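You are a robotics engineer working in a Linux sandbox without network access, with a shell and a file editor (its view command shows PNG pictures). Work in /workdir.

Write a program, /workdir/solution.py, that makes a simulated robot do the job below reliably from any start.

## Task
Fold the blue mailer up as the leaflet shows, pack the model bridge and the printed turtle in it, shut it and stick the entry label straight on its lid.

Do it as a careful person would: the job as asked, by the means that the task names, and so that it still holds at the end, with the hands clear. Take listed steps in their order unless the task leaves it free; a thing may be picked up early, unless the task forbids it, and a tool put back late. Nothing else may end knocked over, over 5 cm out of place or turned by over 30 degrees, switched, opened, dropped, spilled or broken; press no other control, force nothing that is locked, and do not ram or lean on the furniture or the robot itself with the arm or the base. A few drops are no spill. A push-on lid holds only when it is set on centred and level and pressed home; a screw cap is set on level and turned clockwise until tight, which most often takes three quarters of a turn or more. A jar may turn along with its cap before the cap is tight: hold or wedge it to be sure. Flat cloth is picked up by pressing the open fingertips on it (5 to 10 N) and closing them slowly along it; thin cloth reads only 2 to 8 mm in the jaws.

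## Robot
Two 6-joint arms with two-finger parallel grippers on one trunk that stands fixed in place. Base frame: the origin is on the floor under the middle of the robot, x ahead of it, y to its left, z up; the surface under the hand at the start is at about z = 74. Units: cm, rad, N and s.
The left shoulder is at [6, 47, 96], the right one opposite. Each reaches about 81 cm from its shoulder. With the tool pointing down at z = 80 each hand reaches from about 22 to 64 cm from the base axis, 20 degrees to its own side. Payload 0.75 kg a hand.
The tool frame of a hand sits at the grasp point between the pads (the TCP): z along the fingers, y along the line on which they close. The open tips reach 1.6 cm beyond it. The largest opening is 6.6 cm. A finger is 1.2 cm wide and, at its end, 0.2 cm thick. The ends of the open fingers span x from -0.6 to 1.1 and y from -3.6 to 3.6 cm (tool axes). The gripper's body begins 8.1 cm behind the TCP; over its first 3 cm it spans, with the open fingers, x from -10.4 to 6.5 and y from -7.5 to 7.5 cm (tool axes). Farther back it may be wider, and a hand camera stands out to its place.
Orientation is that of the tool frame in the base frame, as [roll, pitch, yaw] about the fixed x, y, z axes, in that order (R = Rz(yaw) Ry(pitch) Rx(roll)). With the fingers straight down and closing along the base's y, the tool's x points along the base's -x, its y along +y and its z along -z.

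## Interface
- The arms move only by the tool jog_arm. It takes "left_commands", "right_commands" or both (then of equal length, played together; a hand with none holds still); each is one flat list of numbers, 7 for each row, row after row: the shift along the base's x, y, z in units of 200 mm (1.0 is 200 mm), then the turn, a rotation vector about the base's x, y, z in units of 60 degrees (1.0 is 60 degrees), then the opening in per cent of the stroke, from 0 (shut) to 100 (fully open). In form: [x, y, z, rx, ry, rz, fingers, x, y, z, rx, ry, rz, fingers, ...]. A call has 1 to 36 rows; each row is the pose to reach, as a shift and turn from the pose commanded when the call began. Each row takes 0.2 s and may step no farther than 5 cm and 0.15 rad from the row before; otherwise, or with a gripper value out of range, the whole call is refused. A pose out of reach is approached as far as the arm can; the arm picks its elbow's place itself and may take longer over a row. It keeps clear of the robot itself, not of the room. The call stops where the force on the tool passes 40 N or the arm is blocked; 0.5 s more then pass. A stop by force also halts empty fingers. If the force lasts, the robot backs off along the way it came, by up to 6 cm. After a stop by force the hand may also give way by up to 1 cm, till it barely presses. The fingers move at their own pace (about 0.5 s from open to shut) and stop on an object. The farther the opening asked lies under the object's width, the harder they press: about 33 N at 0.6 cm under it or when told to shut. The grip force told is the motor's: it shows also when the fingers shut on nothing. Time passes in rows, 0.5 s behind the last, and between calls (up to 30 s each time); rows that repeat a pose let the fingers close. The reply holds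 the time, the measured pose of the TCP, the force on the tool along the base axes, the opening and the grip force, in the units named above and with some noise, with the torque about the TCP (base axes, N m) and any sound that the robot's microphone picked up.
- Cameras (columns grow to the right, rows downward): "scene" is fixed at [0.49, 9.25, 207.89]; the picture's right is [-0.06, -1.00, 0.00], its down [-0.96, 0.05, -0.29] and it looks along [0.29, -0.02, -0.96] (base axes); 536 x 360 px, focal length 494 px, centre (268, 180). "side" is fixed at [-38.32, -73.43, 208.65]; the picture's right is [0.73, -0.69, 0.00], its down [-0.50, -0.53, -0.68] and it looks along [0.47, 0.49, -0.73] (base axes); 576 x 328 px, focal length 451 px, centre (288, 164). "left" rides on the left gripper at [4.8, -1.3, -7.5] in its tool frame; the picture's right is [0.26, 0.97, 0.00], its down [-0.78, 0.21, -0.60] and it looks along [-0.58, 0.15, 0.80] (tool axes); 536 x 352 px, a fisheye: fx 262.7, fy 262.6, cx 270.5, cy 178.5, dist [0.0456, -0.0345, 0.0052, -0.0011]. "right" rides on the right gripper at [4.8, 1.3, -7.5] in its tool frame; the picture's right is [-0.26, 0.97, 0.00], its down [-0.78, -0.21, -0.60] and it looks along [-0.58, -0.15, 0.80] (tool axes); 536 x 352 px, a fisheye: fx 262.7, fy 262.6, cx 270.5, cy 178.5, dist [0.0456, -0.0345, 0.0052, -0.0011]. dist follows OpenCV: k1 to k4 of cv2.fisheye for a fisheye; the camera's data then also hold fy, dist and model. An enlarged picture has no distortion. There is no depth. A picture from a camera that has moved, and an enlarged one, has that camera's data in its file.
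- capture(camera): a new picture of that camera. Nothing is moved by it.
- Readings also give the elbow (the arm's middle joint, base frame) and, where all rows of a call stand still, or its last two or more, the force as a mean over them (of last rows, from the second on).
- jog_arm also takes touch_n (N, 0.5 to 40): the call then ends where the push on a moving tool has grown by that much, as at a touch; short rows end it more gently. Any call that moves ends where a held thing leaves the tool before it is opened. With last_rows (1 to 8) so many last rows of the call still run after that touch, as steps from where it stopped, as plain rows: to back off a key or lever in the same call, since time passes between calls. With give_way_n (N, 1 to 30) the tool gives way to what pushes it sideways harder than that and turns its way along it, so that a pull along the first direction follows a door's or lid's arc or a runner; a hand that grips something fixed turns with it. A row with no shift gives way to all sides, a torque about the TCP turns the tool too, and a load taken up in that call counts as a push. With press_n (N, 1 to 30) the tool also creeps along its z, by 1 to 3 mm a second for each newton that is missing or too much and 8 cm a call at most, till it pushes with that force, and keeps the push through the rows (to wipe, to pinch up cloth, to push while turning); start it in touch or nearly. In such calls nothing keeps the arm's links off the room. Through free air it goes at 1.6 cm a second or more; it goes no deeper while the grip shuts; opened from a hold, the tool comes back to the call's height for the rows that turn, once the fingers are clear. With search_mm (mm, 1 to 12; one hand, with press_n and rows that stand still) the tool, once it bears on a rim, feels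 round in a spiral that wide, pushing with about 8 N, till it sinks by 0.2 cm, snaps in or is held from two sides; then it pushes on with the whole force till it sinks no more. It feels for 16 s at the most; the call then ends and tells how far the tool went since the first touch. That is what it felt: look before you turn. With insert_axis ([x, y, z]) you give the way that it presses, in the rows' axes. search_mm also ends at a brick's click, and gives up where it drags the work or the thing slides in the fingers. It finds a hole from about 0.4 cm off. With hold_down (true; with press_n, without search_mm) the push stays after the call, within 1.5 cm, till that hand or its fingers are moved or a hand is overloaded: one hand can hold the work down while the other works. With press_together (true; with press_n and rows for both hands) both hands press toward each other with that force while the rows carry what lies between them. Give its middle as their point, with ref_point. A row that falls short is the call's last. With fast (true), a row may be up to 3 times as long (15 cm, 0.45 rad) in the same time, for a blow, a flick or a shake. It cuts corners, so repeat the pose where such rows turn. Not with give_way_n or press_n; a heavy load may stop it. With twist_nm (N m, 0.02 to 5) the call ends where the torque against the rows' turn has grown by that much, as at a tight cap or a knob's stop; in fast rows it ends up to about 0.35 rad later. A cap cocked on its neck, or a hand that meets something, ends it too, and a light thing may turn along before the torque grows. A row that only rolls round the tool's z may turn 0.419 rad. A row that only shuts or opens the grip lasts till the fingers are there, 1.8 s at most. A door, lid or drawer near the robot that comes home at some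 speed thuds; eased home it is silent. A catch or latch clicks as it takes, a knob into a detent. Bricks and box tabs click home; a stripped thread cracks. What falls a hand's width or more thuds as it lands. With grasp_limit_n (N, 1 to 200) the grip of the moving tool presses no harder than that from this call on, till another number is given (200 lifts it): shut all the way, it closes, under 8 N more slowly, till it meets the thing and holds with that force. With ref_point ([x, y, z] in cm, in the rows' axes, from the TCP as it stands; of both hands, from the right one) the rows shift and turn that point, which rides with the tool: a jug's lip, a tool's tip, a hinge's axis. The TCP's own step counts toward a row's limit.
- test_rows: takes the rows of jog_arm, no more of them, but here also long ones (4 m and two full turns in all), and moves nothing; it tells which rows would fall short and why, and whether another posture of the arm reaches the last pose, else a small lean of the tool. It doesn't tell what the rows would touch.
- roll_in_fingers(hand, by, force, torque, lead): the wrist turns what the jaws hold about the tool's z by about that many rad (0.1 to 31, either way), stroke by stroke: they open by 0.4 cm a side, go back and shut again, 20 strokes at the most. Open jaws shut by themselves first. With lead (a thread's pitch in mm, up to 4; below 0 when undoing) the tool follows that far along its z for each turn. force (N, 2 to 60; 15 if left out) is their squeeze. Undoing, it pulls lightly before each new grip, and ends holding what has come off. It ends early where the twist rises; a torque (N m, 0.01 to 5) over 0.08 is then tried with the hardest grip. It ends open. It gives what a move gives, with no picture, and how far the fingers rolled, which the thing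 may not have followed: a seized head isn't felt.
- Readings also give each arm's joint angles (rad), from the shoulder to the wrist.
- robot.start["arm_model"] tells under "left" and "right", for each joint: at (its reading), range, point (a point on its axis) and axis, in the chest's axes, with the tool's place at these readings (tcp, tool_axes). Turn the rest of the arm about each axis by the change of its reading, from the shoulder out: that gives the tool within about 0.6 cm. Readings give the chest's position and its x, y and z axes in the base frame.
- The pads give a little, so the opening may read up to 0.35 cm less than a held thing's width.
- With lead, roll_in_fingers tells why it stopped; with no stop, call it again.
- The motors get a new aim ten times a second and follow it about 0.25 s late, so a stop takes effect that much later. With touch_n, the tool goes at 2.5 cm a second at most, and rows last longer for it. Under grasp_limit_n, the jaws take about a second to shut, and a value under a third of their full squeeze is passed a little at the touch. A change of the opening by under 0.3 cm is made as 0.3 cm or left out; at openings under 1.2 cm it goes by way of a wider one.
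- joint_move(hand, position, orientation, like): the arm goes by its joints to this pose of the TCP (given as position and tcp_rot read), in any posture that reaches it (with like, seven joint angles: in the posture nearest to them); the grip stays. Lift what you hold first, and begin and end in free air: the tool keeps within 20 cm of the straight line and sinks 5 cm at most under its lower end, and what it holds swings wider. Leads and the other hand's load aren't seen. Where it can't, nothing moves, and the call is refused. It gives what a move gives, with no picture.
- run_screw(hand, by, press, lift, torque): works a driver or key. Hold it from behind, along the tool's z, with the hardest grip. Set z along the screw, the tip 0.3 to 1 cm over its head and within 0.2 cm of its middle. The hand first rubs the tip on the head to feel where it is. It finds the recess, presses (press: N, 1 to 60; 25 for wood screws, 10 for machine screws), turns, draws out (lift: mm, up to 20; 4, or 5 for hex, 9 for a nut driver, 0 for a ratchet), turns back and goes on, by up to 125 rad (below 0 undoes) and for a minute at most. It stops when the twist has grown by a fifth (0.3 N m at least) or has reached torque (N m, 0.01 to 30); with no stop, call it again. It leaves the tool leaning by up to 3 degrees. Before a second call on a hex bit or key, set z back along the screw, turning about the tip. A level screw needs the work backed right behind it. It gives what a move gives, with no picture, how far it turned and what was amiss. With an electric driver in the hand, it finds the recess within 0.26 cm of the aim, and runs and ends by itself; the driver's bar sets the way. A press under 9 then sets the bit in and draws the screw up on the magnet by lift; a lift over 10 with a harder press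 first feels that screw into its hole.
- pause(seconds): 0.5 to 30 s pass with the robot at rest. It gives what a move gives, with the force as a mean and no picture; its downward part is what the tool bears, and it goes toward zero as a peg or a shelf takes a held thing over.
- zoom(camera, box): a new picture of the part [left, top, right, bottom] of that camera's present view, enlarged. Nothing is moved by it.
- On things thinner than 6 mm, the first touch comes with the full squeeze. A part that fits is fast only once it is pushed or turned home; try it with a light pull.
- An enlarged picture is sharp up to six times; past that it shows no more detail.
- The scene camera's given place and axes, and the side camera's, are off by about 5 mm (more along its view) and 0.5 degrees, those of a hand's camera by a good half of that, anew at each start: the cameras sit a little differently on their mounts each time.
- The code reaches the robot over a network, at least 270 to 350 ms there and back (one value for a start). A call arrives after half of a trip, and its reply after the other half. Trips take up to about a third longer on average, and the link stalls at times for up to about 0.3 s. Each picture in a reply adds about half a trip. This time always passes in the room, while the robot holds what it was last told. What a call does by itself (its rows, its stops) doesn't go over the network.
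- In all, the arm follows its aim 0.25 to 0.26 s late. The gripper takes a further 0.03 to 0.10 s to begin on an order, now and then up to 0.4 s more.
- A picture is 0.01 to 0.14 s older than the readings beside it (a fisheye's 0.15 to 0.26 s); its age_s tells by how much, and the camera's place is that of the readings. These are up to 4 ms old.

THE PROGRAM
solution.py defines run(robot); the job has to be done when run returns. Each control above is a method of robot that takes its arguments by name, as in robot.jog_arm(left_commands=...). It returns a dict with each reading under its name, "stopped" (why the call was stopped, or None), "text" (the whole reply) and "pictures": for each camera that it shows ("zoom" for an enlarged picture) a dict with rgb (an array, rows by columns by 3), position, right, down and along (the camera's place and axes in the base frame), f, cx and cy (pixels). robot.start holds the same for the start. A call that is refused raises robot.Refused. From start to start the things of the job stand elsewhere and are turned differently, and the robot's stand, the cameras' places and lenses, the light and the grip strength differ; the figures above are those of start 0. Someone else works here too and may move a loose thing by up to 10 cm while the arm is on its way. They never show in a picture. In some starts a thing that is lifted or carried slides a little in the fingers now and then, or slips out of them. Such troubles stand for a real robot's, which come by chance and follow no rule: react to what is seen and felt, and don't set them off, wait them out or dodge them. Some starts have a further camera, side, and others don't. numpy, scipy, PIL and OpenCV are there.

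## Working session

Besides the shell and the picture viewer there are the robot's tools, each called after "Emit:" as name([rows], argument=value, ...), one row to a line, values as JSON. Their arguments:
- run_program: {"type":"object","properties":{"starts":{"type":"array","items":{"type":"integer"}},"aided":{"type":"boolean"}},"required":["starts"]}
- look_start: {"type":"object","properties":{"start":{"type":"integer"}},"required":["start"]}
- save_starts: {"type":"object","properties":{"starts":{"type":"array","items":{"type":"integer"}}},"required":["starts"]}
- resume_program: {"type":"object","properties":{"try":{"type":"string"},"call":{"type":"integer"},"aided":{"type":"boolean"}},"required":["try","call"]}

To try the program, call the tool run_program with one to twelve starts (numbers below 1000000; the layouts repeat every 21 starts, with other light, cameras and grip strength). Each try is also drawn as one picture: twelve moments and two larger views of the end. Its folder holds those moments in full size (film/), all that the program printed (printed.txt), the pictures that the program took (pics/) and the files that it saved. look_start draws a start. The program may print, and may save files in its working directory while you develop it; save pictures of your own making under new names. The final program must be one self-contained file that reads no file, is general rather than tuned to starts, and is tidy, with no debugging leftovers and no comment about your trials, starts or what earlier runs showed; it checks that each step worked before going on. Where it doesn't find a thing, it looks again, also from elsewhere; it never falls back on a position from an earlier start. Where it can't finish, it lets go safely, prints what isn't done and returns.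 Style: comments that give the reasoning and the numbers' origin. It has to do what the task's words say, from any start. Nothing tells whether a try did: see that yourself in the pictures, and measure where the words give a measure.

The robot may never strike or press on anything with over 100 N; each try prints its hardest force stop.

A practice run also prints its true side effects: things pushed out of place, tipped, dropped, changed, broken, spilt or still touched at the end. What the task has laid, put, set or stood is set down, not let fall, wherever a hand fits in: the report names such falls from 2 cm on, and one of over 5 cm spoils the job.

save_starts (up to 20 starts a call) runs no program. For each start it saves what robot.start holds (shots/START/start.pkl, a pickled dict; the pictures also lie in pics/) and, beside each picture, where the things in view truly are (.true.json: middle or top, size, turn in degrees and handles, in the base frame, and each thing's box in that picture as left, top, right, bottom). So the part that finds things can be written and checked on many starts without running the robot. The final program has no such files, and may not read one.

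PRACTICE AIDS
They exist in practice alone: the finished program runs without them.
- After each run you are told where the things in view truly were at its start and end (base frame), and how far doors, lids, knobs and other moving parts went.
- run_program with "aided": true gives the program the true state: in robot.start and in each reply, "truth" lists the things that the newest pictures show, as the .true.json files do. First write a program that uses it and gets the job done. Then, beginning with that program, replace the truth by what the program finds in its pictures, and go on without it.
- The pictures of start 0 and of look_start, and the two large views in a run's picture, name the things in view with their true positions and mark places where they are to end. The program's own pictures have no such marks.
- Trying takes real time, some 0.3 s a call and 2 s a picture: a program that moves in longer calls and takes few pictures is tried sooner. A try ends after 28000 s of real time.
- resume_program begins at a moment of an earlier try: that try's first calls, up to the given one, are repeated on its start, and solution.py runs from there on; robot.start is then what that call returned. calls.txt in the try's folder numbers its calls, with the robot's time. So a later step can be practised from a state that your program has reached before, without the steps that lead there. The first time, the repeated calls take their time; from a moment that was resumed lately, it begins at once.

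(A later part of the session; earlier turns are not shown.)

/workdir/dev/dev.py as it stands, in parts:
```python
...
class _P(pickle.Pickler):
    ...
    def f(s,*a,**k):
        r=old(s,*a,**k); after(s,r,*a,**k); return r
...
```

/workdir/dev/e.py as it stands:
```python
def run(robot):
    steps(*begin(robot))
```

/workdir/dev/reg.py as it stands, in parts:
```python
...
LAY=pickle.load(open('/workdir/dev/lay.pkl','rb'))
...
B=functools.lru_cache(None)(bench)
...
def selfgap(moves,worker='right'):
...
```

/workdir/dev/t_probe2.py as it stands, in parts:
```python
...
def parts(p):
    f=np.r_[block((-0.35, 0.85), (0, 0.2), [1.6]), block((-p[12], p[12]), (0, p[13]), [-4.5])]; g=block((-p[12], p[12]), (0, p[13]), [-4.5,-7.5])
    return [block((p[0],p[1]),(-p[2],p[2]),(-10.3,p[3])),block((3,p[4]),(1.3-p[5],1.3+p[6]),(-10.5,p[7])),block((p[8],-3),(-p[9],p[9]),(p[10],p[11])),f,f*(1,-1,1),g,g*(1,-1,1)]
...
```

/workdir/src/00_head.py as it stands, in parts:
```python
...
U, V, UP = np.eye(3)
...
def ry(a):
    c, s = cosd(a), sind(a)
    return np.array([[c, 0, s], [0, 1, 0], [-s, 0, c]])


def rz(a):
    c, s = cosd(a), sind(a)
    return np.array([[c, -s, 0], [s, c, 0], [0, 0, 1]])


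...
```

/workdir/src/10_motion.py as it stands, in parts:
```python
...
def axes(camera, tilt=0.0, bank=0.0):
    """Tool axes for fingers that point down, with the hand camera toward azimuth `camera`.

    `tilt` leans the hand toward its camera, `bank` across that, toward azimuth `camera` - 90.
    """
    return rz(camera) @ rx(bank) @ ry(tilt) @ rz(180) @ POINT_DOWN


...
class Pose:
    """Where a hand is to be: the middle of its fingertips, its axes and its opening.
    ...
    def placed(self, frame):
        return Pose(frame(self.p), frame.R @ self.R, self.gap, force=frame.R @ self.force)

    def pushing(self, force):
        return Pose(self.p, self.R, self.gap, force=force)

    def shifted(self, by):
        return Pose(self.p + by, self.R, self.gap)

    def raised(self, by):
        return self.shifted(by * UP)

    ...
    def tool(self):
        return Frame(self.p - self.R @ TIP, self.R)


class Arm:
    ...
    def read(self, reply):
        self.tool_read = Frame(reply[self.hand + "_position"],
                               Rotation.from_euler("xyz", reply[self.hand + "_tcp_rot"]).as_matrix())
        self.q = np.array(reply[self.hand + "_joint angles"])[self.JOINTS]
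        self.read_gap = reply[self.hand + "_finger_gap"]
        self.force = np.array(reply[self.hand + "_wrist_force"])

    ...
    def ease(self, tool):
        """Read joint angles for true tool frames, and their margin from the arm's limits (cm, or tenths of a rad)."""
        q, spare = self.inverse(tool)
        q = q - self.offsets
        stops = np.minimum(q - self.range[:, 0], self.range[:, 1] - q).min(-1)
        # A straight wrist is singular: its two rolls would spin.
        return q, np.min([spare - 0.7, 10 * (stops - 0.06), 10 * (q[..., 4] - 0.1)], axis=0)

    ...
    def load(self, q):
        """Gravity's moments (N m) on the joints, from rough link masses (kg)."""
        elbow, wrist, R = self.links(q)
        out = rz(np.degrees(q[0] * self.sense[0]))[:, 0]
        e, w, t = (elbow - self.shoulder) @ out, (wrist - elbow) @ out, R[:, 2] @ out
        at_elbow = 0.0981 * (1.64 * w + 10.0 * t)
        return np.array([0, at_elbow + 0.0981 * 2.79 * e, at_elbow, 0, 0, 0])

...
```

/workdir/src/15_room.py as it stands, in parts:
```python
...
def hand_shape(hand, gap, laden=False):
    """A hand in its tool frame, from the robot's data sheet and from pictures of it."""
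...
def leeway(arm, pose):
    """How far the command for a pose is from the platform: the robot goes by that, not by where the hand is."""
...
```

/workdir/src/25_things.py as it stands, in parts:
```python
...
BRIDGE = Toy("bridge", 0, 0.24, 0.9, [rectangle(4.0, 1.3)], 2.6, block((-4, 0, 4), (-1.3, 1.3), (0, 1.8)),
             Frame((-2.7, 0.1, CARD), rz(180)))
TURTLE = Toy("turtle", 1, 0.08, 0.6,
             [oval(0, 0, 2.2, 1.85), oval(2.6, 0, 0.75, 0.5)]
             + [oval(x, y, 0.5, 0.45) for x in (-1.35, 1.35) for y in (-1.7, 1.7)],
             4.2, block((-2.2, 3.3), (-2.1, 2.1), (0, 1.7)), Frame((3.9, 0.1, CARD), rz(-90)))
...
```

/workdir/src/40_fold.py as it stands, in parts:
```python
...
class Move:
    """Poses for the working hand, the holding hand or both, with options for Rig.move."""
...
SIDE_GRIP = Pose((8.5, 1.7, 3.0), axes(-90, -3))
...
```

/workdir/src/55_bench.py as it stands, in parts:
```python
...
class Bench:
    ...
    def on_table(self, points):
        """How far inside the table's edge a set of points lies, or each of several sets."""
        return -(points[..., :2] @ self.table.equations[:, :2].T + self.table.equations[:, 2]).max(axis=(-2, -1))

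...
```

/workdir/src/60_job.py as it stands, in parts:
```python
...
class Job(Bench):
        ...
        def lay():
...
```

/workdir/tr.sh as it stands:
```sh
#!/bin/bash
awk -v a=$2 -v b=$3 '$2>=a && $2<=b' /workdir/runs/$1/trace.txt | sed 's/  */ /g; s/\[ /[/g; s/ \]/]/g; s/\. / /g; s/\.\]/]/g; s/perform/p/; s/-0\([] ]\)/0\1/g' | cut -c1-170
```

```bash
cd /workdir; cat src/30_vision.py; grep -n "def lock_side" -A16 /tmp/src_074/40_fold.py; cat dev/reg.py dev/ed.py
```

```text
# ---------------------------------------------------------------- seeing

def nudged(frame, by):
    """A frame shifted (cm) and turned (rad) in its own axes."""
    return frame @ Frame(by[:3], from_rotvec(by[3:]))


def on_table(x, y, yaw):
    return Frame((x, y, TABLE_Z), rz(yaw))


def fill(image, outline, value):
    cv2.fillConvexPoly(image, np.round(16 * np.clip(outline, -2e4, 2e4)).astype(np.int32), value, shift=4)


def sample(image, pixels):
    return ndimage.map_coordinates(image, pixels.T[::-1], order=1, mode="nearest")


class Camera:
    """The camera that took a picture, without distortion: enlarged pictures have none."""

    def __init__(self, rig, name, picture):
        self.rig, self.name = rig, name
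        self.size = np.array(picture["rgb"].shape[1::-1])
        self.lens = np.array([[picture["f"], 0, picture["cx"] - 0.5], [0, picture["f"], picture["cy"] - 0.5], [0, 0, 1]])
        self.given = camera_frame(picture)
        if name in HANDS:
            self.q = rig[name].inverse(self.given @ rig[name].camera.inv())[0]
        self.place()

    def place(self):
        """Work out where the camera truly was, from the present calibration."""
        if self.name in HANDS:
            arm = self.rig[self.name]
            self.eye = nudged(arm.forward(self.q + arm.offsets) @ arm.camera, arm.mount)
        else:
            self.eye = nudged(self.given, self.rig.scene_mount)

    def pixels(self, points):
        seen = (np.asarray(points, float) - self.eye.p) @ self.eye.R
        return seen[..., :2] / np.maximum(seen[..., 2:], 0.5) * self.lens[0, 0] + self.lens[:2, 2]

    def points(self, pixels, z):
        """What these pixels show if it lies at the height z."""
        rays = np.c_[(pixels - self.lens[:2, 2]) / self.lens[0, 0], np.ones(len(pixels))] @ self.eye.R.T
        return self.eye.p + rays * (z - self.eye.p[2]) / np.minimum(rays[:, 2:], -1e-3)

    def grain(self, point):
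        """The size of a pixel there."""
        return np.linalg.norm(point - self.eye.p) / self.lens[0, 0]


class View(Camera):
    """A picture, and what its colours tell."""

    def __init__(self, rig, name, picture):
        super().__init__(rig, name, picture)
        self.rgb = cv2.GaussianBlur(picture["rgb"].astype(np.float32), (0, 0), 0.7)
        self.shares = self.rgb / (self.rgb.sum(2, keepdims=True) + 30)
        red, green, blue = np.moveaxis(self.shares, 2, 0)
        # In any light the card reads over 0.2, the table about -0.18 and the black robot about 0.
        self.blue = blue - red
        self.wood = (self.blue < -0.09) & (np.abs(red - green - 0.1) < 0.055)
        self.light = self.rgb.mean(2) / (np.median(self.rgb[self.wood].mean(1)) if self.wood.any() else 130)
        # 1 on the card's faces, -1 on its brown cut edges and beside it, 0 where it may be hidden.
        self.card = (np.clip((self.blue - 0.12) / 0.06, 0, 1)
                     - np.clip((0.05 - self.blue) / 0.05, 0, 1) * np.clip((self.light - 0.45) / 0.15, 0, 1))
        self.card[self.shows(BRIDGE) | self.shows(TURTLE)] = 0
        for arm in rig.arms.values():
            for part in hand_shape(arm.hand, round(arm.read_gap)).parts[-2 * (arm.hand == name):]:
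                corners = arm.pose.tool(part)
                if self.eye.inv()(corners)[:, 2].max() > 1:
                    fill(self.card, cv2.convexHull(np.float32(self.pixels(corners))), 0)

    def shows(self, toy):
        """The pixels that have a toy's colour."""
        return self.shares[..., toy.colour] - np.delete(self.shares, toy.colour, 2).max(2) > toy.purity

    def render(self, mailer):
        """1 where the card's faces would show: what lies flat is painted first, then the rest from far to near."""
        def order(name):
            return mailer.slabs[name][:, 2].max() > TABLE_Z + 1, -self.grain(mailer.slabs[name].mean(0))

        image = np.zeros(self.card.shape, np.uint8)
        for name in sorted(mailer.showing, key=order):
            corners = np.float32(self.pixels(mailer.slabs[name]))
            fill(image, cv2.convexHull(corners), 1)
            for face in corners[CUT_FACES[name]]:
                if cv2.contourArea(face, oriented=True) < 0:
                    fill(image, face, 0)
        return image

    def card_edges(self):
        """Where card borders on the table, to a fraction of a pixel, and the directions to the table."""
        mask = (self.blue > 0.05).astype(np.uint8)
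        rows, columns = np.nonzero(mask > cv2.erode(mask, cv2.getStructuringElement(cv2.MORPH_CROSS, (3, 3))))
        slope = np.column_stack([g[rows, columns] for g in np.gradient(self.blue)[::-1]]) + 1e-9
        out = -unit(slope)
        pixels = np.c_[columns, rows] + out * ((self.blue[rows, columns] - 0.05) / np.linalg.norm(slope, axis=1))[:, None]
        sure = (sample(self.blue, pixels - 2.5 * out) > 0.15) & (sample(self.blue, pixels + 2.5 * out) < -0.08)
        return pixels[sure], out[sure]


class Chart:
    """A level grid, for looking at the table straight from above."""

    def __init__(self, low, high, scale):
        self.low, self.scale = np.array(low, float), scale
        self.size = tuple(np.round((np.array(high) - low) * scale).astype(int))

    def cells(self, points):
        return (np.asarray(points)[..., :2] - self.low) * self.scale

    def points(self, cells):
        return np.asarray(cells) / self.scale + self.low

    def drawn(self, outlines, margin=0.0):
        """A mask of the hulls of some sets of points, and of a margin round them."""
        image = np.zeros(self.size[::-1], np.uint8)
        for outline in outlines:
            fill(image, cv2.convexHull(np.float32(self.cells(outline))), 1)
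        return cv2.dilate(image, cv2.getStructuringElement(cv2.MORPH_ELLIPSE, (2 * round(margin * self.scale) + 1,) * 2))

    def seen(self, view, image, z):
        """One of a view's images, as if all that it shows lay at the height z."""
        rays = np.column_stack([U / self.scale, V / self.scale, np.r_[self.low, z] - view.eye.p])
        return cv2.warpPerspective(image, view.lens @ view.eye.R.T @ rays, self.size,
                                   flags=cv2.INTER_LINEAR | cv2.WARP_INVERSE_MAP)


BENCH = Chart((0, -75), (100, 75), 3)                 # all that the arms reach


def best_match(chart, image, outlines, margin, yaws=range(-180, 180, 3)):
    """Where a shape lies best in an image that is 1 inside it and -1 round it, and how well (up to 1)."""
    reach = np.ceil(max(np.linalg.norm(outline, axis=1).max() for outline in outlines) + margin)
    patch, best = Chart((-reach, -reach), (reach, reach), chart.scale), []
    image = np.pad(np.float32(image), patch.size[0] // 2)
    for yaw in yaws:
        turned = [np.asarray(outline) @ rz(yaw)[:2, :2].T for outline in outlines]
        pattern = 2 * np.float32(patch.drawn(turned)) - patch.drawn(turned, margin)
        _, match, _, cell = cv2.minMaxLoc(cv2.matchTemplate(image, pattern, cv2.TM_CCORR))
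        best.append((match / np.abs(pattern).sum(), *chart.points(cell), yaw))
    match, *place = max(best)
    return on_table(*place), match


def largest_patch(mask):
    patches, count = ndimage.label(mask)
    return patches == 1 + np.argmax(np.bincount(patches.ravel(), minlength=2)[1:])


def find_table(view):
    """The outline of as much of the table as the view shows."""
    wood = BENCH.seen(view, np.float32(view.wood), TABLE_Z) > 0.5
    cells = np.argwhere(largest_patch(ndimage.binary_opening(wood, iterations=2)))[:, ::-1]
    return BENCH.points(cells[ConvexHull(cells).vertices]) if len(cells) > 9000 else None


def find_mailer(view, mailer, turns):
    """Search the whole table for the mailer's outline, turned by one of `turns` from where it was."""
    outlines = [(view.points(view.pixels(slab), TABLE_Z) - mailer.frame.p)[:, :2] for slab in mailer.slabs.values()]
    place, match = best_match(BENCH, BENCH.seen(view, view.card, TABLE_Z), outlines, 1.4, turns)
    return Mailer(place @ Frame(R=mailer.frame.R), mailer.folds) if match > 0.55 else None


def find_leaflet(view, table):
    """The corners of the leaflet's stand: it is 42 cm wide and 27 high, and leans back by 14."""
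    paper = np.float32(view.light > 0.6) - 2 * view.wood - (view.card > 0)
    foot = [(0, -21), (9, -21), (9, 21), (0, 21)]
    place, match = best_match(BENCH, BENCH.seen(view, paper, TABLE_Z) * BENCH.drawn([table]), [foot], 3, range(-45, 46))
    corners = np.r_[block((-0.3, 14), (-21.5, 21.5), (-9, 0)), block([13.7], (-21.5, 21.5), [27.5])]
    return place(corners) if match > 0.3 else None


def label_paper(chart, view, z):
    """What is white at the height z, with the print on it filled in."""
    white = np.float32((view.light > 0.8) & ~view.wood & (view.blue <= 0.12))
    return cv2.morphologyEx(chart.seen(view, white, z), cv2.MORPH_CLOSE, np.ones((chart.scale,) * 2))


def label_in(view, frame):
    """How the label lies in a frame in whose plane it is expected; the fingers may hide some of it."""
    chart, view = Chart((-7, -7), (7, 7), 13), copy.copy(view)
    view.eye = frame.inv() @ view.eye
    ground = chart.seen(view, np.float32(view.wood | (view.blue > 0.12)), 0)
    place, match = best_match(chart, label_paper(chart, view, 0) - ground, [rectangle(*LABEL_HALF)], 0.8, range(-40, 41))
    return Frame(place.p - TABLE_Z * UP, place.R) if match > 0.4 else None


def find_label(view):
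    """The white label on the dark feeder, with its y axis pointing into that: roughly, then finely."""
    chart = BENCH
    for _ in range(2):
        white = label_paper(chart, view, LABEL_Z)
        dark = chart.seen(view, np.float32(view.light < 0.65), LABEL_Z) * (1 - white)
        image = white - dark - 0.5 * chart.seen(view, np.float32(view.wood), LABEL_Z)
        place, match = best_match(chart, image, [rectangle(*LABEL_HALF)], 1.4, np.arange(0, 180, 9 / chart.scale))
        ahead, behind = (sample(dark, chart.cells(place(block((-4, 0, 4), (5 * s, 7 * s), [0])))).mean() for s in (1, -1))
        chart = Chart(place.p[:2] - 9, place.p[:2] + 9, 13)
    return place @ Frame((LABEL_Z - TABLE_Z) * UP, rz(180 * (behind > ahead))) if match > 0.65 else None


def toy_patch(view, toy):
    """The middle of the largest patch of a toy's colour, and its area (cm2)."""
    cells = np.argwhere(largest_patch(BENCH.seen(view, np.float32(view.shows(toy)), TABLE_Z + toy.level) > 0.5))
    return BENCH.points(cells.sum(0)[::-1] / max(len(cells), 1)), len(cells) / BENCH.scale ** 2


def find_toy(view, toy):
    """A toy by its colour and outline, with its x axis along it."""
    middle = toy_patch(view, toy)[0]
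    chart = Chart(middle - 7, middle + 7, 12)
    mask = chart.seen(view, np.float32(view.shows(toy)), TABLE_Z + toy.level)
    place, match = best_match(chart, 2 * mask - 1, toy.outlines, 0.7)
    return place if match > 0.65 else None


def calibrate(rig, views, blank):
    """Fit the joints' offsets and the cameras' mounts so that all views agree on the flat blank's outline.

    Returns where the blank truly lies, and how far its edges remain off (pixels).
    """
    chart, flat = Chart((-30, -20), (30, 35), 40), Mailer(Frame())
    mask = chart.drawn(flat.slabs.values())
    beyond = (cv2.distanceTransform(1 - mask, cv2.DIST_L2, 0) - cv2.distanceTransform(mask, cv2.DIST_L2, 0)) / chart.scale
    edges = [view.card_edges() for view in views]
    # How large each unknown may be (cm and rad), after the robot's data sheet. The last is the blur's
    # share in the outline (pixels).
    sizes = np.r_[2 * ([0.02, 0.02, 0.02, 0.04, 0.04, 0.04] + [0.3] * 3 + [0.005] * 3),
                  0.5, 0.5, 1.0, [0.009] * 3, 5, 5, 0.1, 0.5]

    def adopt(x):
        x = x * sizes
        for hand, part in zip(HANDS, x[:24].reshape(2, 2, 6)):
            rig[hand].offsets, rig[hand].mount = part
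        rig.scene_mount = x[24:30]
        for view in views:
            view.place()
        return blank @ Frame((x[30], x[31], 0), rz(np.degrees(x[32]))), x[33]

    def distances(view, pixels, frame):
        return sample(beyond, chart.cells(frame.inv()(view.points(pixels, TABLE_Z + CARD))))

    def misses(x):
        frame, blur = adopt(x)
        return np.concatenate([distances(view, pixels, frame) / grain - blur for view, pixels, grain in chosen])

    def cost(x, gate):
        """Stray pixels count little; so does each of the others, for those of a view share their errors."""
        return np.r_[0.3 * np.arctan(misses(x) / (3 * gate)), x]

    x = np.zeros(len(sizes))
    for gate in (5, 2.5, 1.2, 0.5, 0.25):
        frame, chosen = adopt(x)[0], []
        for view, (pixels, out) in zip(views, edges):
            here = distances(view, pixels, frame)
            grain = np.linalg.norm(view.points(pixels + out, TABLE_Z) - view.points(pixels, TABLE_Z), axis=1)
            agrees = distances(view, pixels + out, frame) - here > 0.6 * grain
            keep = np.flatnonzero(agrees & (np.abs(here) < gate) & (grain < 0.5))
            keep = keep[::len(keep) // 300 + 1]
            chosen.append((view, pixels[keep], grain[keep]))
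        x = least_squares(cost, x, lambda x, gate: approx_fprime(x, cost, 0.01, gate), max_nfev=12, args=(gate,)).x
    return adopt(x)[0], np.median(np.abs(misses(x)))


def fit_mailer(views, mailer, loose, doubts):
    """Bring the model to the pictures: its place, and the creases that are `loose`.

    `doubts` gives a range of angles for each crease that may be anywhere in it. Differences are
    blurred, less and less, so that edges attract each other from afar and still settle finely.
    """
    def model(x):
        return Mailer(on_table(*x[:3]), {**mailer.folds, **dict(zip(loose, x[3:]))})

    def differences(x, blur):
        guess, parts = model(x), []
        for view, (known, blue) in zip(views, evidence):
            shrink = min(1, view.grain(mailer.frame.p) / blur)
            coarse = cv2.resize(view.render(guess) * known - blue, None, fx=shrink, fy=shrink, interpolation=cv2.INTER_AREA)
            parts.append(cv2.GaussianBlur(coarse, (0, 0), 1).ravel())
        return np.concatenate(parts)

    def scan():
        for name, (low, high) in doubts.items():
            i = 3 + loose.index(name)
            tries = [np.r_[x[:i], angle, x[i + 1:]] for angle in (x[i], *range(low, high + 1, 5))]
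            costs = [np.sum(differences(t, 0.25) ** 2) + 0.01 * abs(t[i] - mailer.folds[name])
                     + 100 * max(0, TABLE_Z - 0.4 - model(t).slabs[name][:, 2].min()) for t in tries]
            x[i] = expected[i] = tries[np.argmin(costs)][i]

    evidence = [(np.abs(view.card), np.maximum(view.card, 0)) for view in views]
    expected = np.array([*mailer.frame.p[:2], mailer.frame.yaw, *(mailer.folds[name] for name in loose)])
    levers = np.array([1, 1, 4] + [5 if name == "lid" else 9 for name in loose])      # what shifts an edge by 1 cm
    trust = np.array([0.1] * 3 + [0.4] * len(loose))
    x = expected.copy()
    for blur in (1.2, 1.0, 0.6, 0.5, 0.3, 0.2, 0.2):
        if blur in (1.2, 0.5):
            scan()
        slopes = np.array([(differences(x + d, blur) - differences(x - d, blur)) / blur for d in np.diag(levers) * blur / 2])
        pull = slopes @ differences(x, blur) + trust ** 2 * (x - expected) / levers
        x -= levers * np.clip(np.linalg.solve(slopes @ slopes.T + np.diag(trust ** 2), pull), -2 * blur, 2 * blur)
    return model(x)


def agreement(view, mailer):
    """How well a view bears the model out, inside its outline and 1.5 cm round it: up to 1."""
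    inside = view.render(mailer)
    pattern = 2.0 * inside - cv2.dilate(inside, np.ones((int(3 / view.grain(mailer.frame.p)),) * 2))
    return np.sum(pattern * view.card) / (1 + np.sum(np.abs(pattern * view.card)))

214:def lock_side():
215-    """Press the ridge of the rolled wall, which the other hand holds lightly, until its tab clicks."""
216-    ridge = Pose((-8.4, -3.2, 6.1), rz(-75) @ ry(49) @ axes(78))
217-    away = ridge.shifted((8, -3, 5))
218-    return [Move(hold=[away, ridge.raised(1)], swing=True, step=2, rest=2, free=True),
219-            Move(hold=[ridge.raised(0.4), ridge.pushing(-16 * UP), ridge.pushing(-34 * UP)], rest=4),
220-            Move(hold=away, step=2),
221-            Move([SIDE_GRIP.opened(4), SIDE_GRIP.opened(4).shifted((0, -2, 6))], grasp_limit_n=200)]
222-
223-
224-def fold_wing(lid):
225-    """Push a wing round from the side, while the lid still leans back and is clear of the holding hand.
226-
227-    The lid gives by some 20 degrees until the crease yields, and then comes to bear on the other finger.
228-    """
229-    crease = Frame((WING_U, HALF_V, WALL + CARD / 2), rx(lid))
230-
import glob,pickle,sys,time
exec(''.join(open(f).read() for f in sorted(glob.glob('/workdir/src/*.py'))))
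np.set_printoptions(suppress=True,precision=1,linewidth=200)
LAY=pickle.load(open('/workdir/dev/lay.pkl','rb'))
def W(**k):
    names={''.join(w[0] for w in n.split()):n for n in PANELS}; names['lid']='lid'
    return {names[a]:v for a,v in k.items()}
def bench(k):
    class R: start=pickle.load(open(f'/workdir/shots/{k}/start.pkl','rb'))
    b=Job(R); l=LAY[k]; b.table=ConvexHull(l['table']); b.leaflet=l['leaflet']; b.search=lambda *a:on_table(*l['label'])@Frame((0,0,7.5)); b.look_at_label(None); b.mailer=Mailer(on_table(36,3,-90)); return b
BW=W(bw=88,lid=-52,lbe=-45,rbe=-45,fw=15); WL={**BW,**W(fw=88)}; BOX=W(bw=90,fw=90,lbe=90,rbe=90,lfe=90,rfe=90,row=90,rwt=90,riw=90,low=90,lwt=90,liw=90,lid=-55)
def stages():
    g=grip_front_wall(); S={'wing':('left',lift_wing(),{}),'back':('left',raise_back_wall(),{}),'wingR':('right',lift_wing(),{}),'backR':('right',raise_back_wall(),{})}
    for h in HANDS:
        c=h[0].upper(); S['front'+c]=(h,raise_front_wall(),BW)
        for n,f in(('be',fold_back_ear),('fe',fold_front_ear),('lift',lift_side),('raise',raise_side)): S[n+c]=(h,g+f(),WL)
        S['roll'+c]=(h,g+roll_side()+lock_side(),WL); S['w'+c]=(h,g+fold_wing(-55),BOX)
    S['tuck']=('right',g+crease_tuck(-57),BOX); S['shut']=('right',hold_rim()+shut_lid(-55),BOX)
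    return S
def why(b,worker,moves,F,top=6):
    out={}
    for i,m in enumerate(moves):
        for h,ps in m.paths(worker).items():
            for j,p in enumerate(ps):
                T=p.placed(F).tool; a=b.rig[h]; q,sp=a.inverse(T); st=np.minimum(q-a.range[:,0],a.range[:,1]-q); pts=T(hand_shape(h,round(p.gap)).points)
                c={'reach':sp-.7,'j%d'%st.argmin():10*(st.min()-.06),'sing':10*(q[4]-.1)}
                c['cmd']=leeway(a,p.placed(F))
                for n,part in zip(('plat','leaf','feed','label'),b.room.parts): c[n]=SH(part).distance(pts)-.4
                for n,v in c.items():
                    k=('W' if h==worker else 'H')+n
                    if v<out.get(k,(9,))[0]: out[k]=(v,i,j)
    return ' '.join('%s%.1f@%d.%d'%(k,*v) for k,v in sorted(out.items(),key=lambda kv:kv[1])[:top] if v[0]<2.2)
_S={}
def SH(p):
    k=p.tobytes()
    if k not in _S: _S[k]=Shape([p])
    return _S[k]
def fs(F): return '(%.0f %.0f %.0f)'%(*F.p[:2],F.yaw)
def report(name,spec,ks,verbose=True):
    st=Stage(*spec); o=[]
    for k in ks:
        b=B(k); F=best_place(b,[st]); m=margin(b,[st],F); o.append(m)
        if verbose and m<2: print('  ',name,k,fs(F),'%.1f'%m,why(b,*spec[:2],F),flush=True)
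    if not verbose: print(name,np.minimum(o,2.2),flush=True)
B=functools.lru_cache(None)(bench)
if __name__=='__main__':
    ks=[int(a) for a in sys.argv[1:] if a.isdigit()] or range(21); ns=[a for a in sys.argv[1:] if not a.isdigit()]
    for n,spec in stages().items():
        if not ns or n in ns: report(n,spec,ks)
def variant(fn,*pairs):
    import inspect
    s=''.join(open(f).read() for f in sorted(glob.glob('/workdir/src/4*.py'))); i=s.index('def %s('%fn); s=s[i:s.index('\n\n\n',i)]
    for a,b in zip(pairs[::2],pairs[1::2]):
        assert a in s,a; s=s.replace(a,b)
    G=dict(globals()); exec(s,G); return G[fn]
def selfgap(moves,worker='right'):
    last={}; out=(9,); low=(9,)
    for i,m in enumerate(moves):
        P=m.paths(worker); n=max(map(len,P.values()))
        for j in range(n):
            for h,ps in P.items(): last[h]=ps[min(j*len(ps)//n,len(ps)-1)]
            if len(last)==2:
                l,r=(last[h] for h in HANDS); out=min(out,(hand_shape('left',round(l.gap)).gap(hand_shape('right',round(r.gap)),l.tool.inv()@r.tool),i,j))
            for h,p in last.items(): low=min(low,(min(p.tool(q)[:,2].min() for q in hand_shape(h,round(p.gap)).parts[:4]),i,j))
    return 'hh%.1f@%d.%d tab%.1f@%d.%d'%(*(out+(0,0))[:3],*(low+(0,0))[:3])
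def sub(p,*pairs):
    p=p if p.startswith('/') else __import__('glob').glob('/workdir/src/%s*.py'%p)[0]
    s=open(p).read()
    for a,b in zip(pairs[::2],pairs[1::2]):
        assert a in s,(p,a); s=s.replace(a,b,1)
    open(p,'w').write(s)
def cut(p,a,b,new):
    p=p if p.startswith('/') else __import__('glob').glob('/workdir/src/%s*.py'%p)[0]
    s=open(p).read(); i=s.index(a); j=s.index(b,i) if b else len(s); open(p,'w').write(s[:i]+new+s[j:])
```

```bash
cd /workdir; cat runs/077_start5/log.txt | cut -c1-250; ./tr.sh 077_start5 50 80 | tail -8; cat dev/dry.py; python3 -c "
import pickle,numpy as np
np.set_printoptions(suppress=True,precision=0,linewidth=200)
L=pickle.load(open('dev/lay.pkl','rb'))
for k in range(21): print(k,{n:np.round(v) for n,v in L[k].items() if n not in('table','leaflet','toys')}.values(),L[k].get('toys'))" | sed 's/array//g; s/dict_values//; s/  */ /g' | cut -c1-200
```

```text
== 0: call 42, 80 s sim, 64 real
  !! 45 left hand out of reach, approached as far as the arm can: row 21 (row 21: the arm would meet the robot's body; short by 0.9 cm and
  P 45 Once more: a hand was stopped on its way.
  !! 50 left hand out of reach, approached as far as the arm can: row 21 (row 21: the arm would meet the robot's body; short by 1.1 cm and
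  P 50 Once more: a hand was stopped on its way.
  !! 55 left hand out of reach, approached as far as the arm can: row 21 (row 21: the arm would meet the robot's body; short by 1.1 cm and
  P 55 Once more: a hand was stopped on its way.
  !! 60 left hand out of reach, approached as far as the arm can: row 21 (row 21: the arm would meet the robot's body; short by 1.0 cm and
  P 60 Once more: a hand was stopped on its way.
  P 62 Once more: the lid's wing does not come off the table.
  !! 66 left hand out of reach, approached as far as the arm can: row 21 (row 21: the arm would meet the robot's body; short by 1.1 cm and
  P 66 Once more: a hand was stopped on its way.
  !! 71 left hand out of reach, approached as far as the arm can: row 21 (row 21: the arm would meet the robot's body; short by 1.0 cm and
  P 71 Once more: a hand was stopped on its way.
  !! 76 left hand out of reach, approached as far as the arm can: row 21 (row 21: the arm would meet the robot's body; short by 1.1 cm and
  P 76 Once more: a hand was stopped on its way.
  !! 81 left hand out of reach, approached as far as the arm can: row 21 (row 21: the arm would meet the robot's body; short by 1.1 cm and
  P 81 Once more: a hand was stopped on its way.
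  P 83 Once more: the lid's wing does not come off the table.
  !! 87 left hand out of reach, approached as far as the arm can: row 21 (row 21: the arm would meet the robot's body; short by 1.0 cm and
  P 87 Once more: a hand was stopped on its way.
  !! 92 left hand out of reach, approached as far as the arm can: row 21 (row 21: the arm would meet the robot's body; short by 0.9 cm and
  P 92 Once more: a hand was stopped on its way.
  !! 97 left hand out of reach, approached as far as the arm can: row 21 (row 21: the arm would meet the robot's body; short by 0.9 cm and
  P 97 Once more: a hand was stopped on its way.
  !! 102 left hand out of reach, approached as far as the arm can: row 21 (row 21: the arm would meet the robot's body; short by 0.8 cm and
  P 102 Once more: a hand was stopped on its way.
  P 104 Once more: the lid's wing does not come off the table.
FAIL 1 fold the back wall up 105 Trouble('the back wall does not stay up') back_wall:1863
 P 71 Once more: a hand was stopped on its way.
 m 72 travel l [36 3.6 22] e[0.3 -0.3 0.2] F[0 1 -3] g6.6
 l 73 (38.0 15.5 102) a0.98 e(-0.0 0.0 0)
 !! 76 left hand out of reach, approached as far as the arm can: row 21 (row 21: the arm would meet the robot's body; short by 1.1 cm and
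 m 76 travel l [22.1 11.5 4.8] e[0 0 0] F[2 2 1] g6.6
 P 76 Once more: a hand was stopped on its way.
 m 77 travel l [36.1 3.6 22] e[0.2 -0.2 0.3] F[1 4 -3] g6.6
 l 78 (38.0 15.5 102) a0.97 e(-0.0 0.0 -0)
# dry.py START...: run solution.py with a perfect robot and perfect perception
import sys,pickle,os,numpy as np
sys.path.insert(0,'/workdir/dev')
os.makedirs('/tmp/dry',exist_ok=True); os.chdir('/tmp/dry')
LAY=pickle.load(open('/workdir/dev/lay.pkl','rb'))
import glob
SRC=''.join(open(f).read() for f in sorted(glob.glob('/workdir/src/*.py')))+open('/workdir/dev/dev.py').read()+'RESUME=None\nFROM=None\n'+open('/workdir/dev/e.py').read()
def one(st):
    G={'__name__':'sol','DRY':True}; exec(compile(SRC,'/workdir/solution.py','exec'),G)
    S=pickle.load(open(f'/workdir/shots/{st}/start.pkl','rb')); L=LAY[st%21]; ot=G['on_table']; clock=[0]; toys={n:ot(*L[n]) for n in('bridge','turtle')}
    class R:
        start=S
        class Refused(Exception): pass
        def jog_arm(s,**k): clock[0]+=1+.2*len(k.get('left_commands') or k['right_commands'])/7; return {**S,'clock':clock[0]}
        def zoom(s,**k): clock[0]+=.5; return {'pictures':{'zoom':None}}
    def take(self,reply):
        for a in self.arms.values(): a.q=a.goal.copy(); a.read_gap=max(a.gap,3*a.laden)
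        self.clicks+=1
    cnt=__import__('itertools').count()
    class V:
        def __init__(s,rig,name,p): s.name=name
    G['Rig'].take=take; G.update(View=V,find_table=lambda v:L['table'],find_leaflet=lambda v,t:L['leaflet'],find_label=lambda v:ot(*L['label'])@G['Frame']((0,0,7.5)),find_mailer=lambda v,m,t:G['Mailer'](ot(*L['blank'])),
        calibrate=lambda r,v,b:(b,0),agreement=lambda v,m:1,label_in=lambda v,f:G['Frame']() if next(cnt) else None,find_toy=lambda v,t:toys[t.name],toy_patch=lambda v,t:(toys[t.name].p[:2],20))
    exec(open('/workdir/dev/dry_more.py').read(),G)
    old=G['Bench'].carry
    def carry(s,toy,places): old(s,toy,places); toys[toy.name]=s.toys.get(toy.name) or Packed(s)
    class Packed:
        def __init__(s,b): s.b=b
        p=property(lambda s:s.b.mailer.frame.p)
    G['Bench'].carry=carry; print('START',st); G['run'](R())
for a in sys.argv[1:]: one(int(a))
0 ([([ 49., -19., -116.]), ([ 44., 23., -120.]), ([ 40., 38., 129.]), ([ 30., 4., -100.])]) None
1 ([([ 50., -12., -110.]), ([ 54., 33., -18.]), ([ 37., 40., -168.]), ([44., 3., 15.])]) None
2 ([([ 46., -38., -69.]), ([ 58., 15., -53.]), ([ 26., 13., -51.]), ([ 40., -11., -96.])]) None
3 ([([ 37., -26., -115.]), ([ 30., 34., -147.]), ([ 44., 41., 110.]), ([ 36., 8., -142.])]) None
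4 ([([ 47., -31., -101.]), ([ 53., 28., 171.]), ([46., 39., 91.]), ([45., 4., 81.])]) None
5 ([([ 43., -13., -79.]), ([48., 39., 4.]), ([ 22., 33., -99.]), ([ 38., 15., 102.])]) None
6 ([([ 39., -33., -86.]), ([28., 27., -2.]), ([ 38., 21., 166.]), ([ 25., 1., -90.])]) None
7 ([([ 31., -26., -70.]), ([ 47., 18., -147.]), ([ 47., 35., 142.]), ([ 27., 2., -100.])]) None
8 ([([ 49., -34., -99.]), ([57., 12., 65.]), ([37., 25., 46.]), ([ 41., -4., -110.])]) None
9 ([([ 45., -37., -105.]), ([ 42., 14., -140.]), ([ 24., 16., -97.]), ([ 30., -18., -100.])]) None
10 ([([ 47., -26., -79.]), ([34., 29., 72.]), ([ 48., 28., 117.]), ([ 36., 2., -108.])]) None
11 ([([ 48., -20., -125.]), ([53., 37., 54.]), ([ 62., 12., -155.]), ([42., 8., 46.])]) None
12 ([([ 61., -21., -99.]), ([ 53., 35., 105.]), ([44., 44., 39.]), ([ 39., 7., -106.])]) None
13 ([([ 48., -36., -108.]), ([ 44., 15., 132.]), ([ 47., 26., -13.]), ([ 30., -9., -75.])]) None
14 ([([ 36., -26., -111.]), ([ 35., 45., 100.]), ([ 24., 38., -34.]), ([ 38., 12., -172.])]) None
15 ([([ 46., -19., -125.]), ([40., 29., 64.]), ([ 52., 29., -155.]), ([ 31., 3., -90.])]) None
16 ([([ 45., -29., -119.]), ([ 43., 14., -117.]), ([ 46., 24., -172.]), ([ 33., -5., -92.])]) None
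17 ([([ 54., -21., -79.]), ([ 64., 27., -36.]), ([ 35., 30., -130.]), ([ 39., 3., -65.])]) None
18 ([([ 46., -23., -66.]), ([ 56., 34., -151.]), ([ 40., 44., -52.]), ([ 40., 18., -107.])]) None
19 ([([ 51., -24., -113.]), ([39., 35., 71.]), ([52., 37., 14.]), ([ 37., 5., -91.])]) None
20 ([([ 48., -34., -55.]), ([28., 28., 95.]), ([58., 18., 46.]), ([ 33., -7., -93.])]) None
```

```bash
cd /workdir; rm -rf /tmp/src_ctx10; cp -r src /tmp/src_ctx10; cat > /tmp/t.py <<'E'
exec(open('/workdir/dev/reg.py').read().replace("__name__=='__main__'","0"))
for k,name in ((5,'turtle'),(9,'turtle'),(14,'turtle'),(2,'turtle'),(11,'turtle'),(17,'bridge'),(20,'bridge')):
    b=B(k); toy=TURTLE if name=='turtle' else BRIDGE; F=on_table(*LAY[k][name]); a=b.rig['left']; out=[]
    for skew in (0,20,-20,40,-40):
        best=[]
        for turn,tilt,bank in itertools.product((0,180),(0,-12,12,-24,24,36),(0,-8,8)):
            g=Pose((0,0,.45),axes(turn+skew,tilt,bank),toy.width+2.2).placed(F)
            m=min(min(a.ease(g.raised(h).tool)[1],leeway(a,g.raised(h))) for h in (0,3,7))
            best.append((round(min(m,1.5),1),-abs(bank),-abs(tilt),turn,tilt,bank))
        m=max(best); out.append('%d:%.1f%s'%(skew,m[0],m[3:]))
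    print(k,name,*out)
def lock(R,p):
    ridge=Pose(p,R); away=ridge.shifted((8,-3,4))
    return [Move(SIDE_GRIP,[away,ridge.raised(1.2),ridge,ridge.pushing(-34*UP)])]
for R,p in ((rz(-45)@ry(66)@axes(-100),(-9.4,-1.9,6.1)),(ry(8)@rz(-45)@ry(64)@axes(-90),(-9.4,-1.9,6.1)),(rz(-45) @ ry(58) @ axes(90),(-10.1,-1.9,6.0))):
    print(selfgap(lock(R,p)))
    P=Pose(p,R); parts=hand_shape('right',0).parts[-2:]
    pts=np.vstack([np.random.default_rng(0).dirichlet(np.ones(12)*.05,200000)@P.tool(q) for q in parts])
    for u in (-9.3,-8.83,-8.16,-7.5):
        s=pts[np.abs(pts[:,0]-u)<.03]; print('  ',u,np.round(s[s[:,2].argmin()],2).tolist() if len(s) else None,end='')
    print()
E
OMP_NUM_THREADS=1 python3 /tmp/t.py
```

```text
5 turtle 0:-0.4(180, 12, 8) 20:-0.2(0, 24, -8) -20:0.7(180, 36, 8) 40:0.9(0, 36, -8) -40:1.5(180, 36, 0)
9 turtle 0:1.4(180, 0, 8) 20:1.5(0, 36, -8) -20:1.5(180, 36, 0) 40:1.5(180, -24, 0) -40:1.5(180, 12, 0)
14 turtle 0:1.5(180, -12, 0) 20:1.5(180, -12, 0) -20:1.5(180, -24, 0) 40:1.5(0, 0, 0) -40:1.5(180, -24, 8)
2 turtle 0:1.5(180, 0, 0) 20:1.5(180, 0, 0) -20:1.5(180, -12, 0) 40:1.5(180, 0, 0) -40:1.5(180, 0, 8)
11 turtle 0:-0.1(0, 36, 8) 20:-2.5(180, -24, -8) -20:1.3(0, 36, 8) 40:-3.4(0, -12, 8) -40:1.5(0, 36, 0)
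17 bridge 0:1.5(180, 24, 0) 20:1.5(180, 24, 0) -20:1.5(180, 24, 0) 40:1.5(180, 24, 0) -40:1.5(180, 24, -8)
20 bridge 0:1.5(180, 0, 0) 20:1.5(180, 0, 0) -20:1.5(180, 0, 0) 40:1.5(0, 0, 0) -40:1.5(180, 0, 0)
hh0.4@0.1 tab2.5@0.2
   -9.3 [-9.27, -1.9, 5.9]   -8.83 [-8.85, -1.63, 5.82]   -8.16 [-8.14, -2.03, 5.82]   -7.5 [-7.51, -2.38, 5.81]
hh0.7@0.1 tab1.9@0.2
   -9.3 [-9.27, -1.87, 5.9]   -8.83 [-8.8, -1.6, 5.85]   -8.16 [-8.13, -1.92, 5.81]   -7.5 [-7.48, -2.23, 5.77]
hh-0.8@0.1 tab4.2@0.2
   -9.3 [-9.32, -1.71, 5.89]   -8.83 [-8.86, -1.96, 5.98]   -8.16 [-8.17, -2.34, 6.12]   -7.5 [-7.52, -2.7, 6.26]
```

```bash
cd /workdir; cat > /tmp/t.py <<'E'
exec(open('/workdir/dev/reg.py').read().replace("__name__=='__main__'","0"))
def lock(R,p):
    ridge=Pose(p,R); away=ridge.shifted((8,-3,4))
    return [Move(SIDE_GRIP,[away,ridge.raised(1.0),ridge,ridge.pushing(-34*UP)])]
def low(P,axis,val):
    best=(9,)
    for q in hand_shape('right',0).parts[-2:]:
        c=P.tool(q)
        for a,b in itertools.combinations(c,2):
            if (a[axis]-val)*(b[axis]-val)<0:
                x=a+(val-a[axis])/(b[axis]-a[axis])*(b-a); best=min(best,(x[2],x[1-axis]))
    return best
for az,t,cam,v in itertools.product((-45,-60),(58,62),(-90,-105,-120),(-1.9,)):
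    R=rz(az)@ry(t)@axes(cam); p=(-9.4,v+(az<-50)*.5,6.1); P=Pose(p,R); o,i,f=low(P,0,-8.83),low(P,0,-8.16),low(P,1,-4.65)
    print(az,t,cam,v,selfgap(lock(R,p)),'slope %.0f z %.2f v %.1f front %.2f'%(np.degrees(np.arctan((i[0]-o[0])/.67)),i[0],i[1],f[0]-i[0]+.14))
E
OMP_NUM_THREADS=1 python3 /tmp/t.py
```

```text
-45 58 -90 -1.9 hh-0.4@0.1 tab4.3@0.2 slope 11 z 6.07 v -1.9 front 0.46
-45 58 -105 -1.9 hh-0.2@0.1 tab4.1@0.2 slope 7 z 5.90 v -2.1 front 0.67
-45 58 -120 -1.9 hh-0.2@0.1 tab4.2@0.2 slope 5 z 5.77 v -2.4 front 0.39
-45 62 -90 -1.9 hh0.0@0.1 tab3.6@0.2 slope 7 z 6.01 v -1.9 front 0.34
-45 62 -105 -1.9 hh0.2@0.1 tab3.3@0.2 slope 3 z 5.83 v -2.1 front 0.34
-45 62 -120 -1.9 hh0.2@0.1 tab3.4@0.2 slope -0 z 5.68 v -2.4 front 0.14
-60 58 -90 -1.9 hh-0.4@0.1 tab4.3@0.2 slope 13 z 6.08 v -1.8 front 0.51
-60 58 -105 -1.9 hh-0.1@0.1 tab4.1@0.2 slope 9 z 5.91 v -2.0 front 0.54
-60 58 -120 -1.9 hh0.1@0.1 tab4.2@0.2 slope 6 z 5.78 v -2.4 front 0.33
-60 62 -90 -1.9 hh-0.0@0.1 tab3.6@0.2 slope 8 z 6.02 v -1.7 front 0.37
-60 62 -105 -1.9 hh0.3@0.1 tab3.3@0.2 slope 3 z 5.83 v -2.0 front 0.29
-60 62 -120 -1.9 hh0.4@0.1 tab3.4@0.2 slope -0 z 5.68 v -2.4 front 0.14
```

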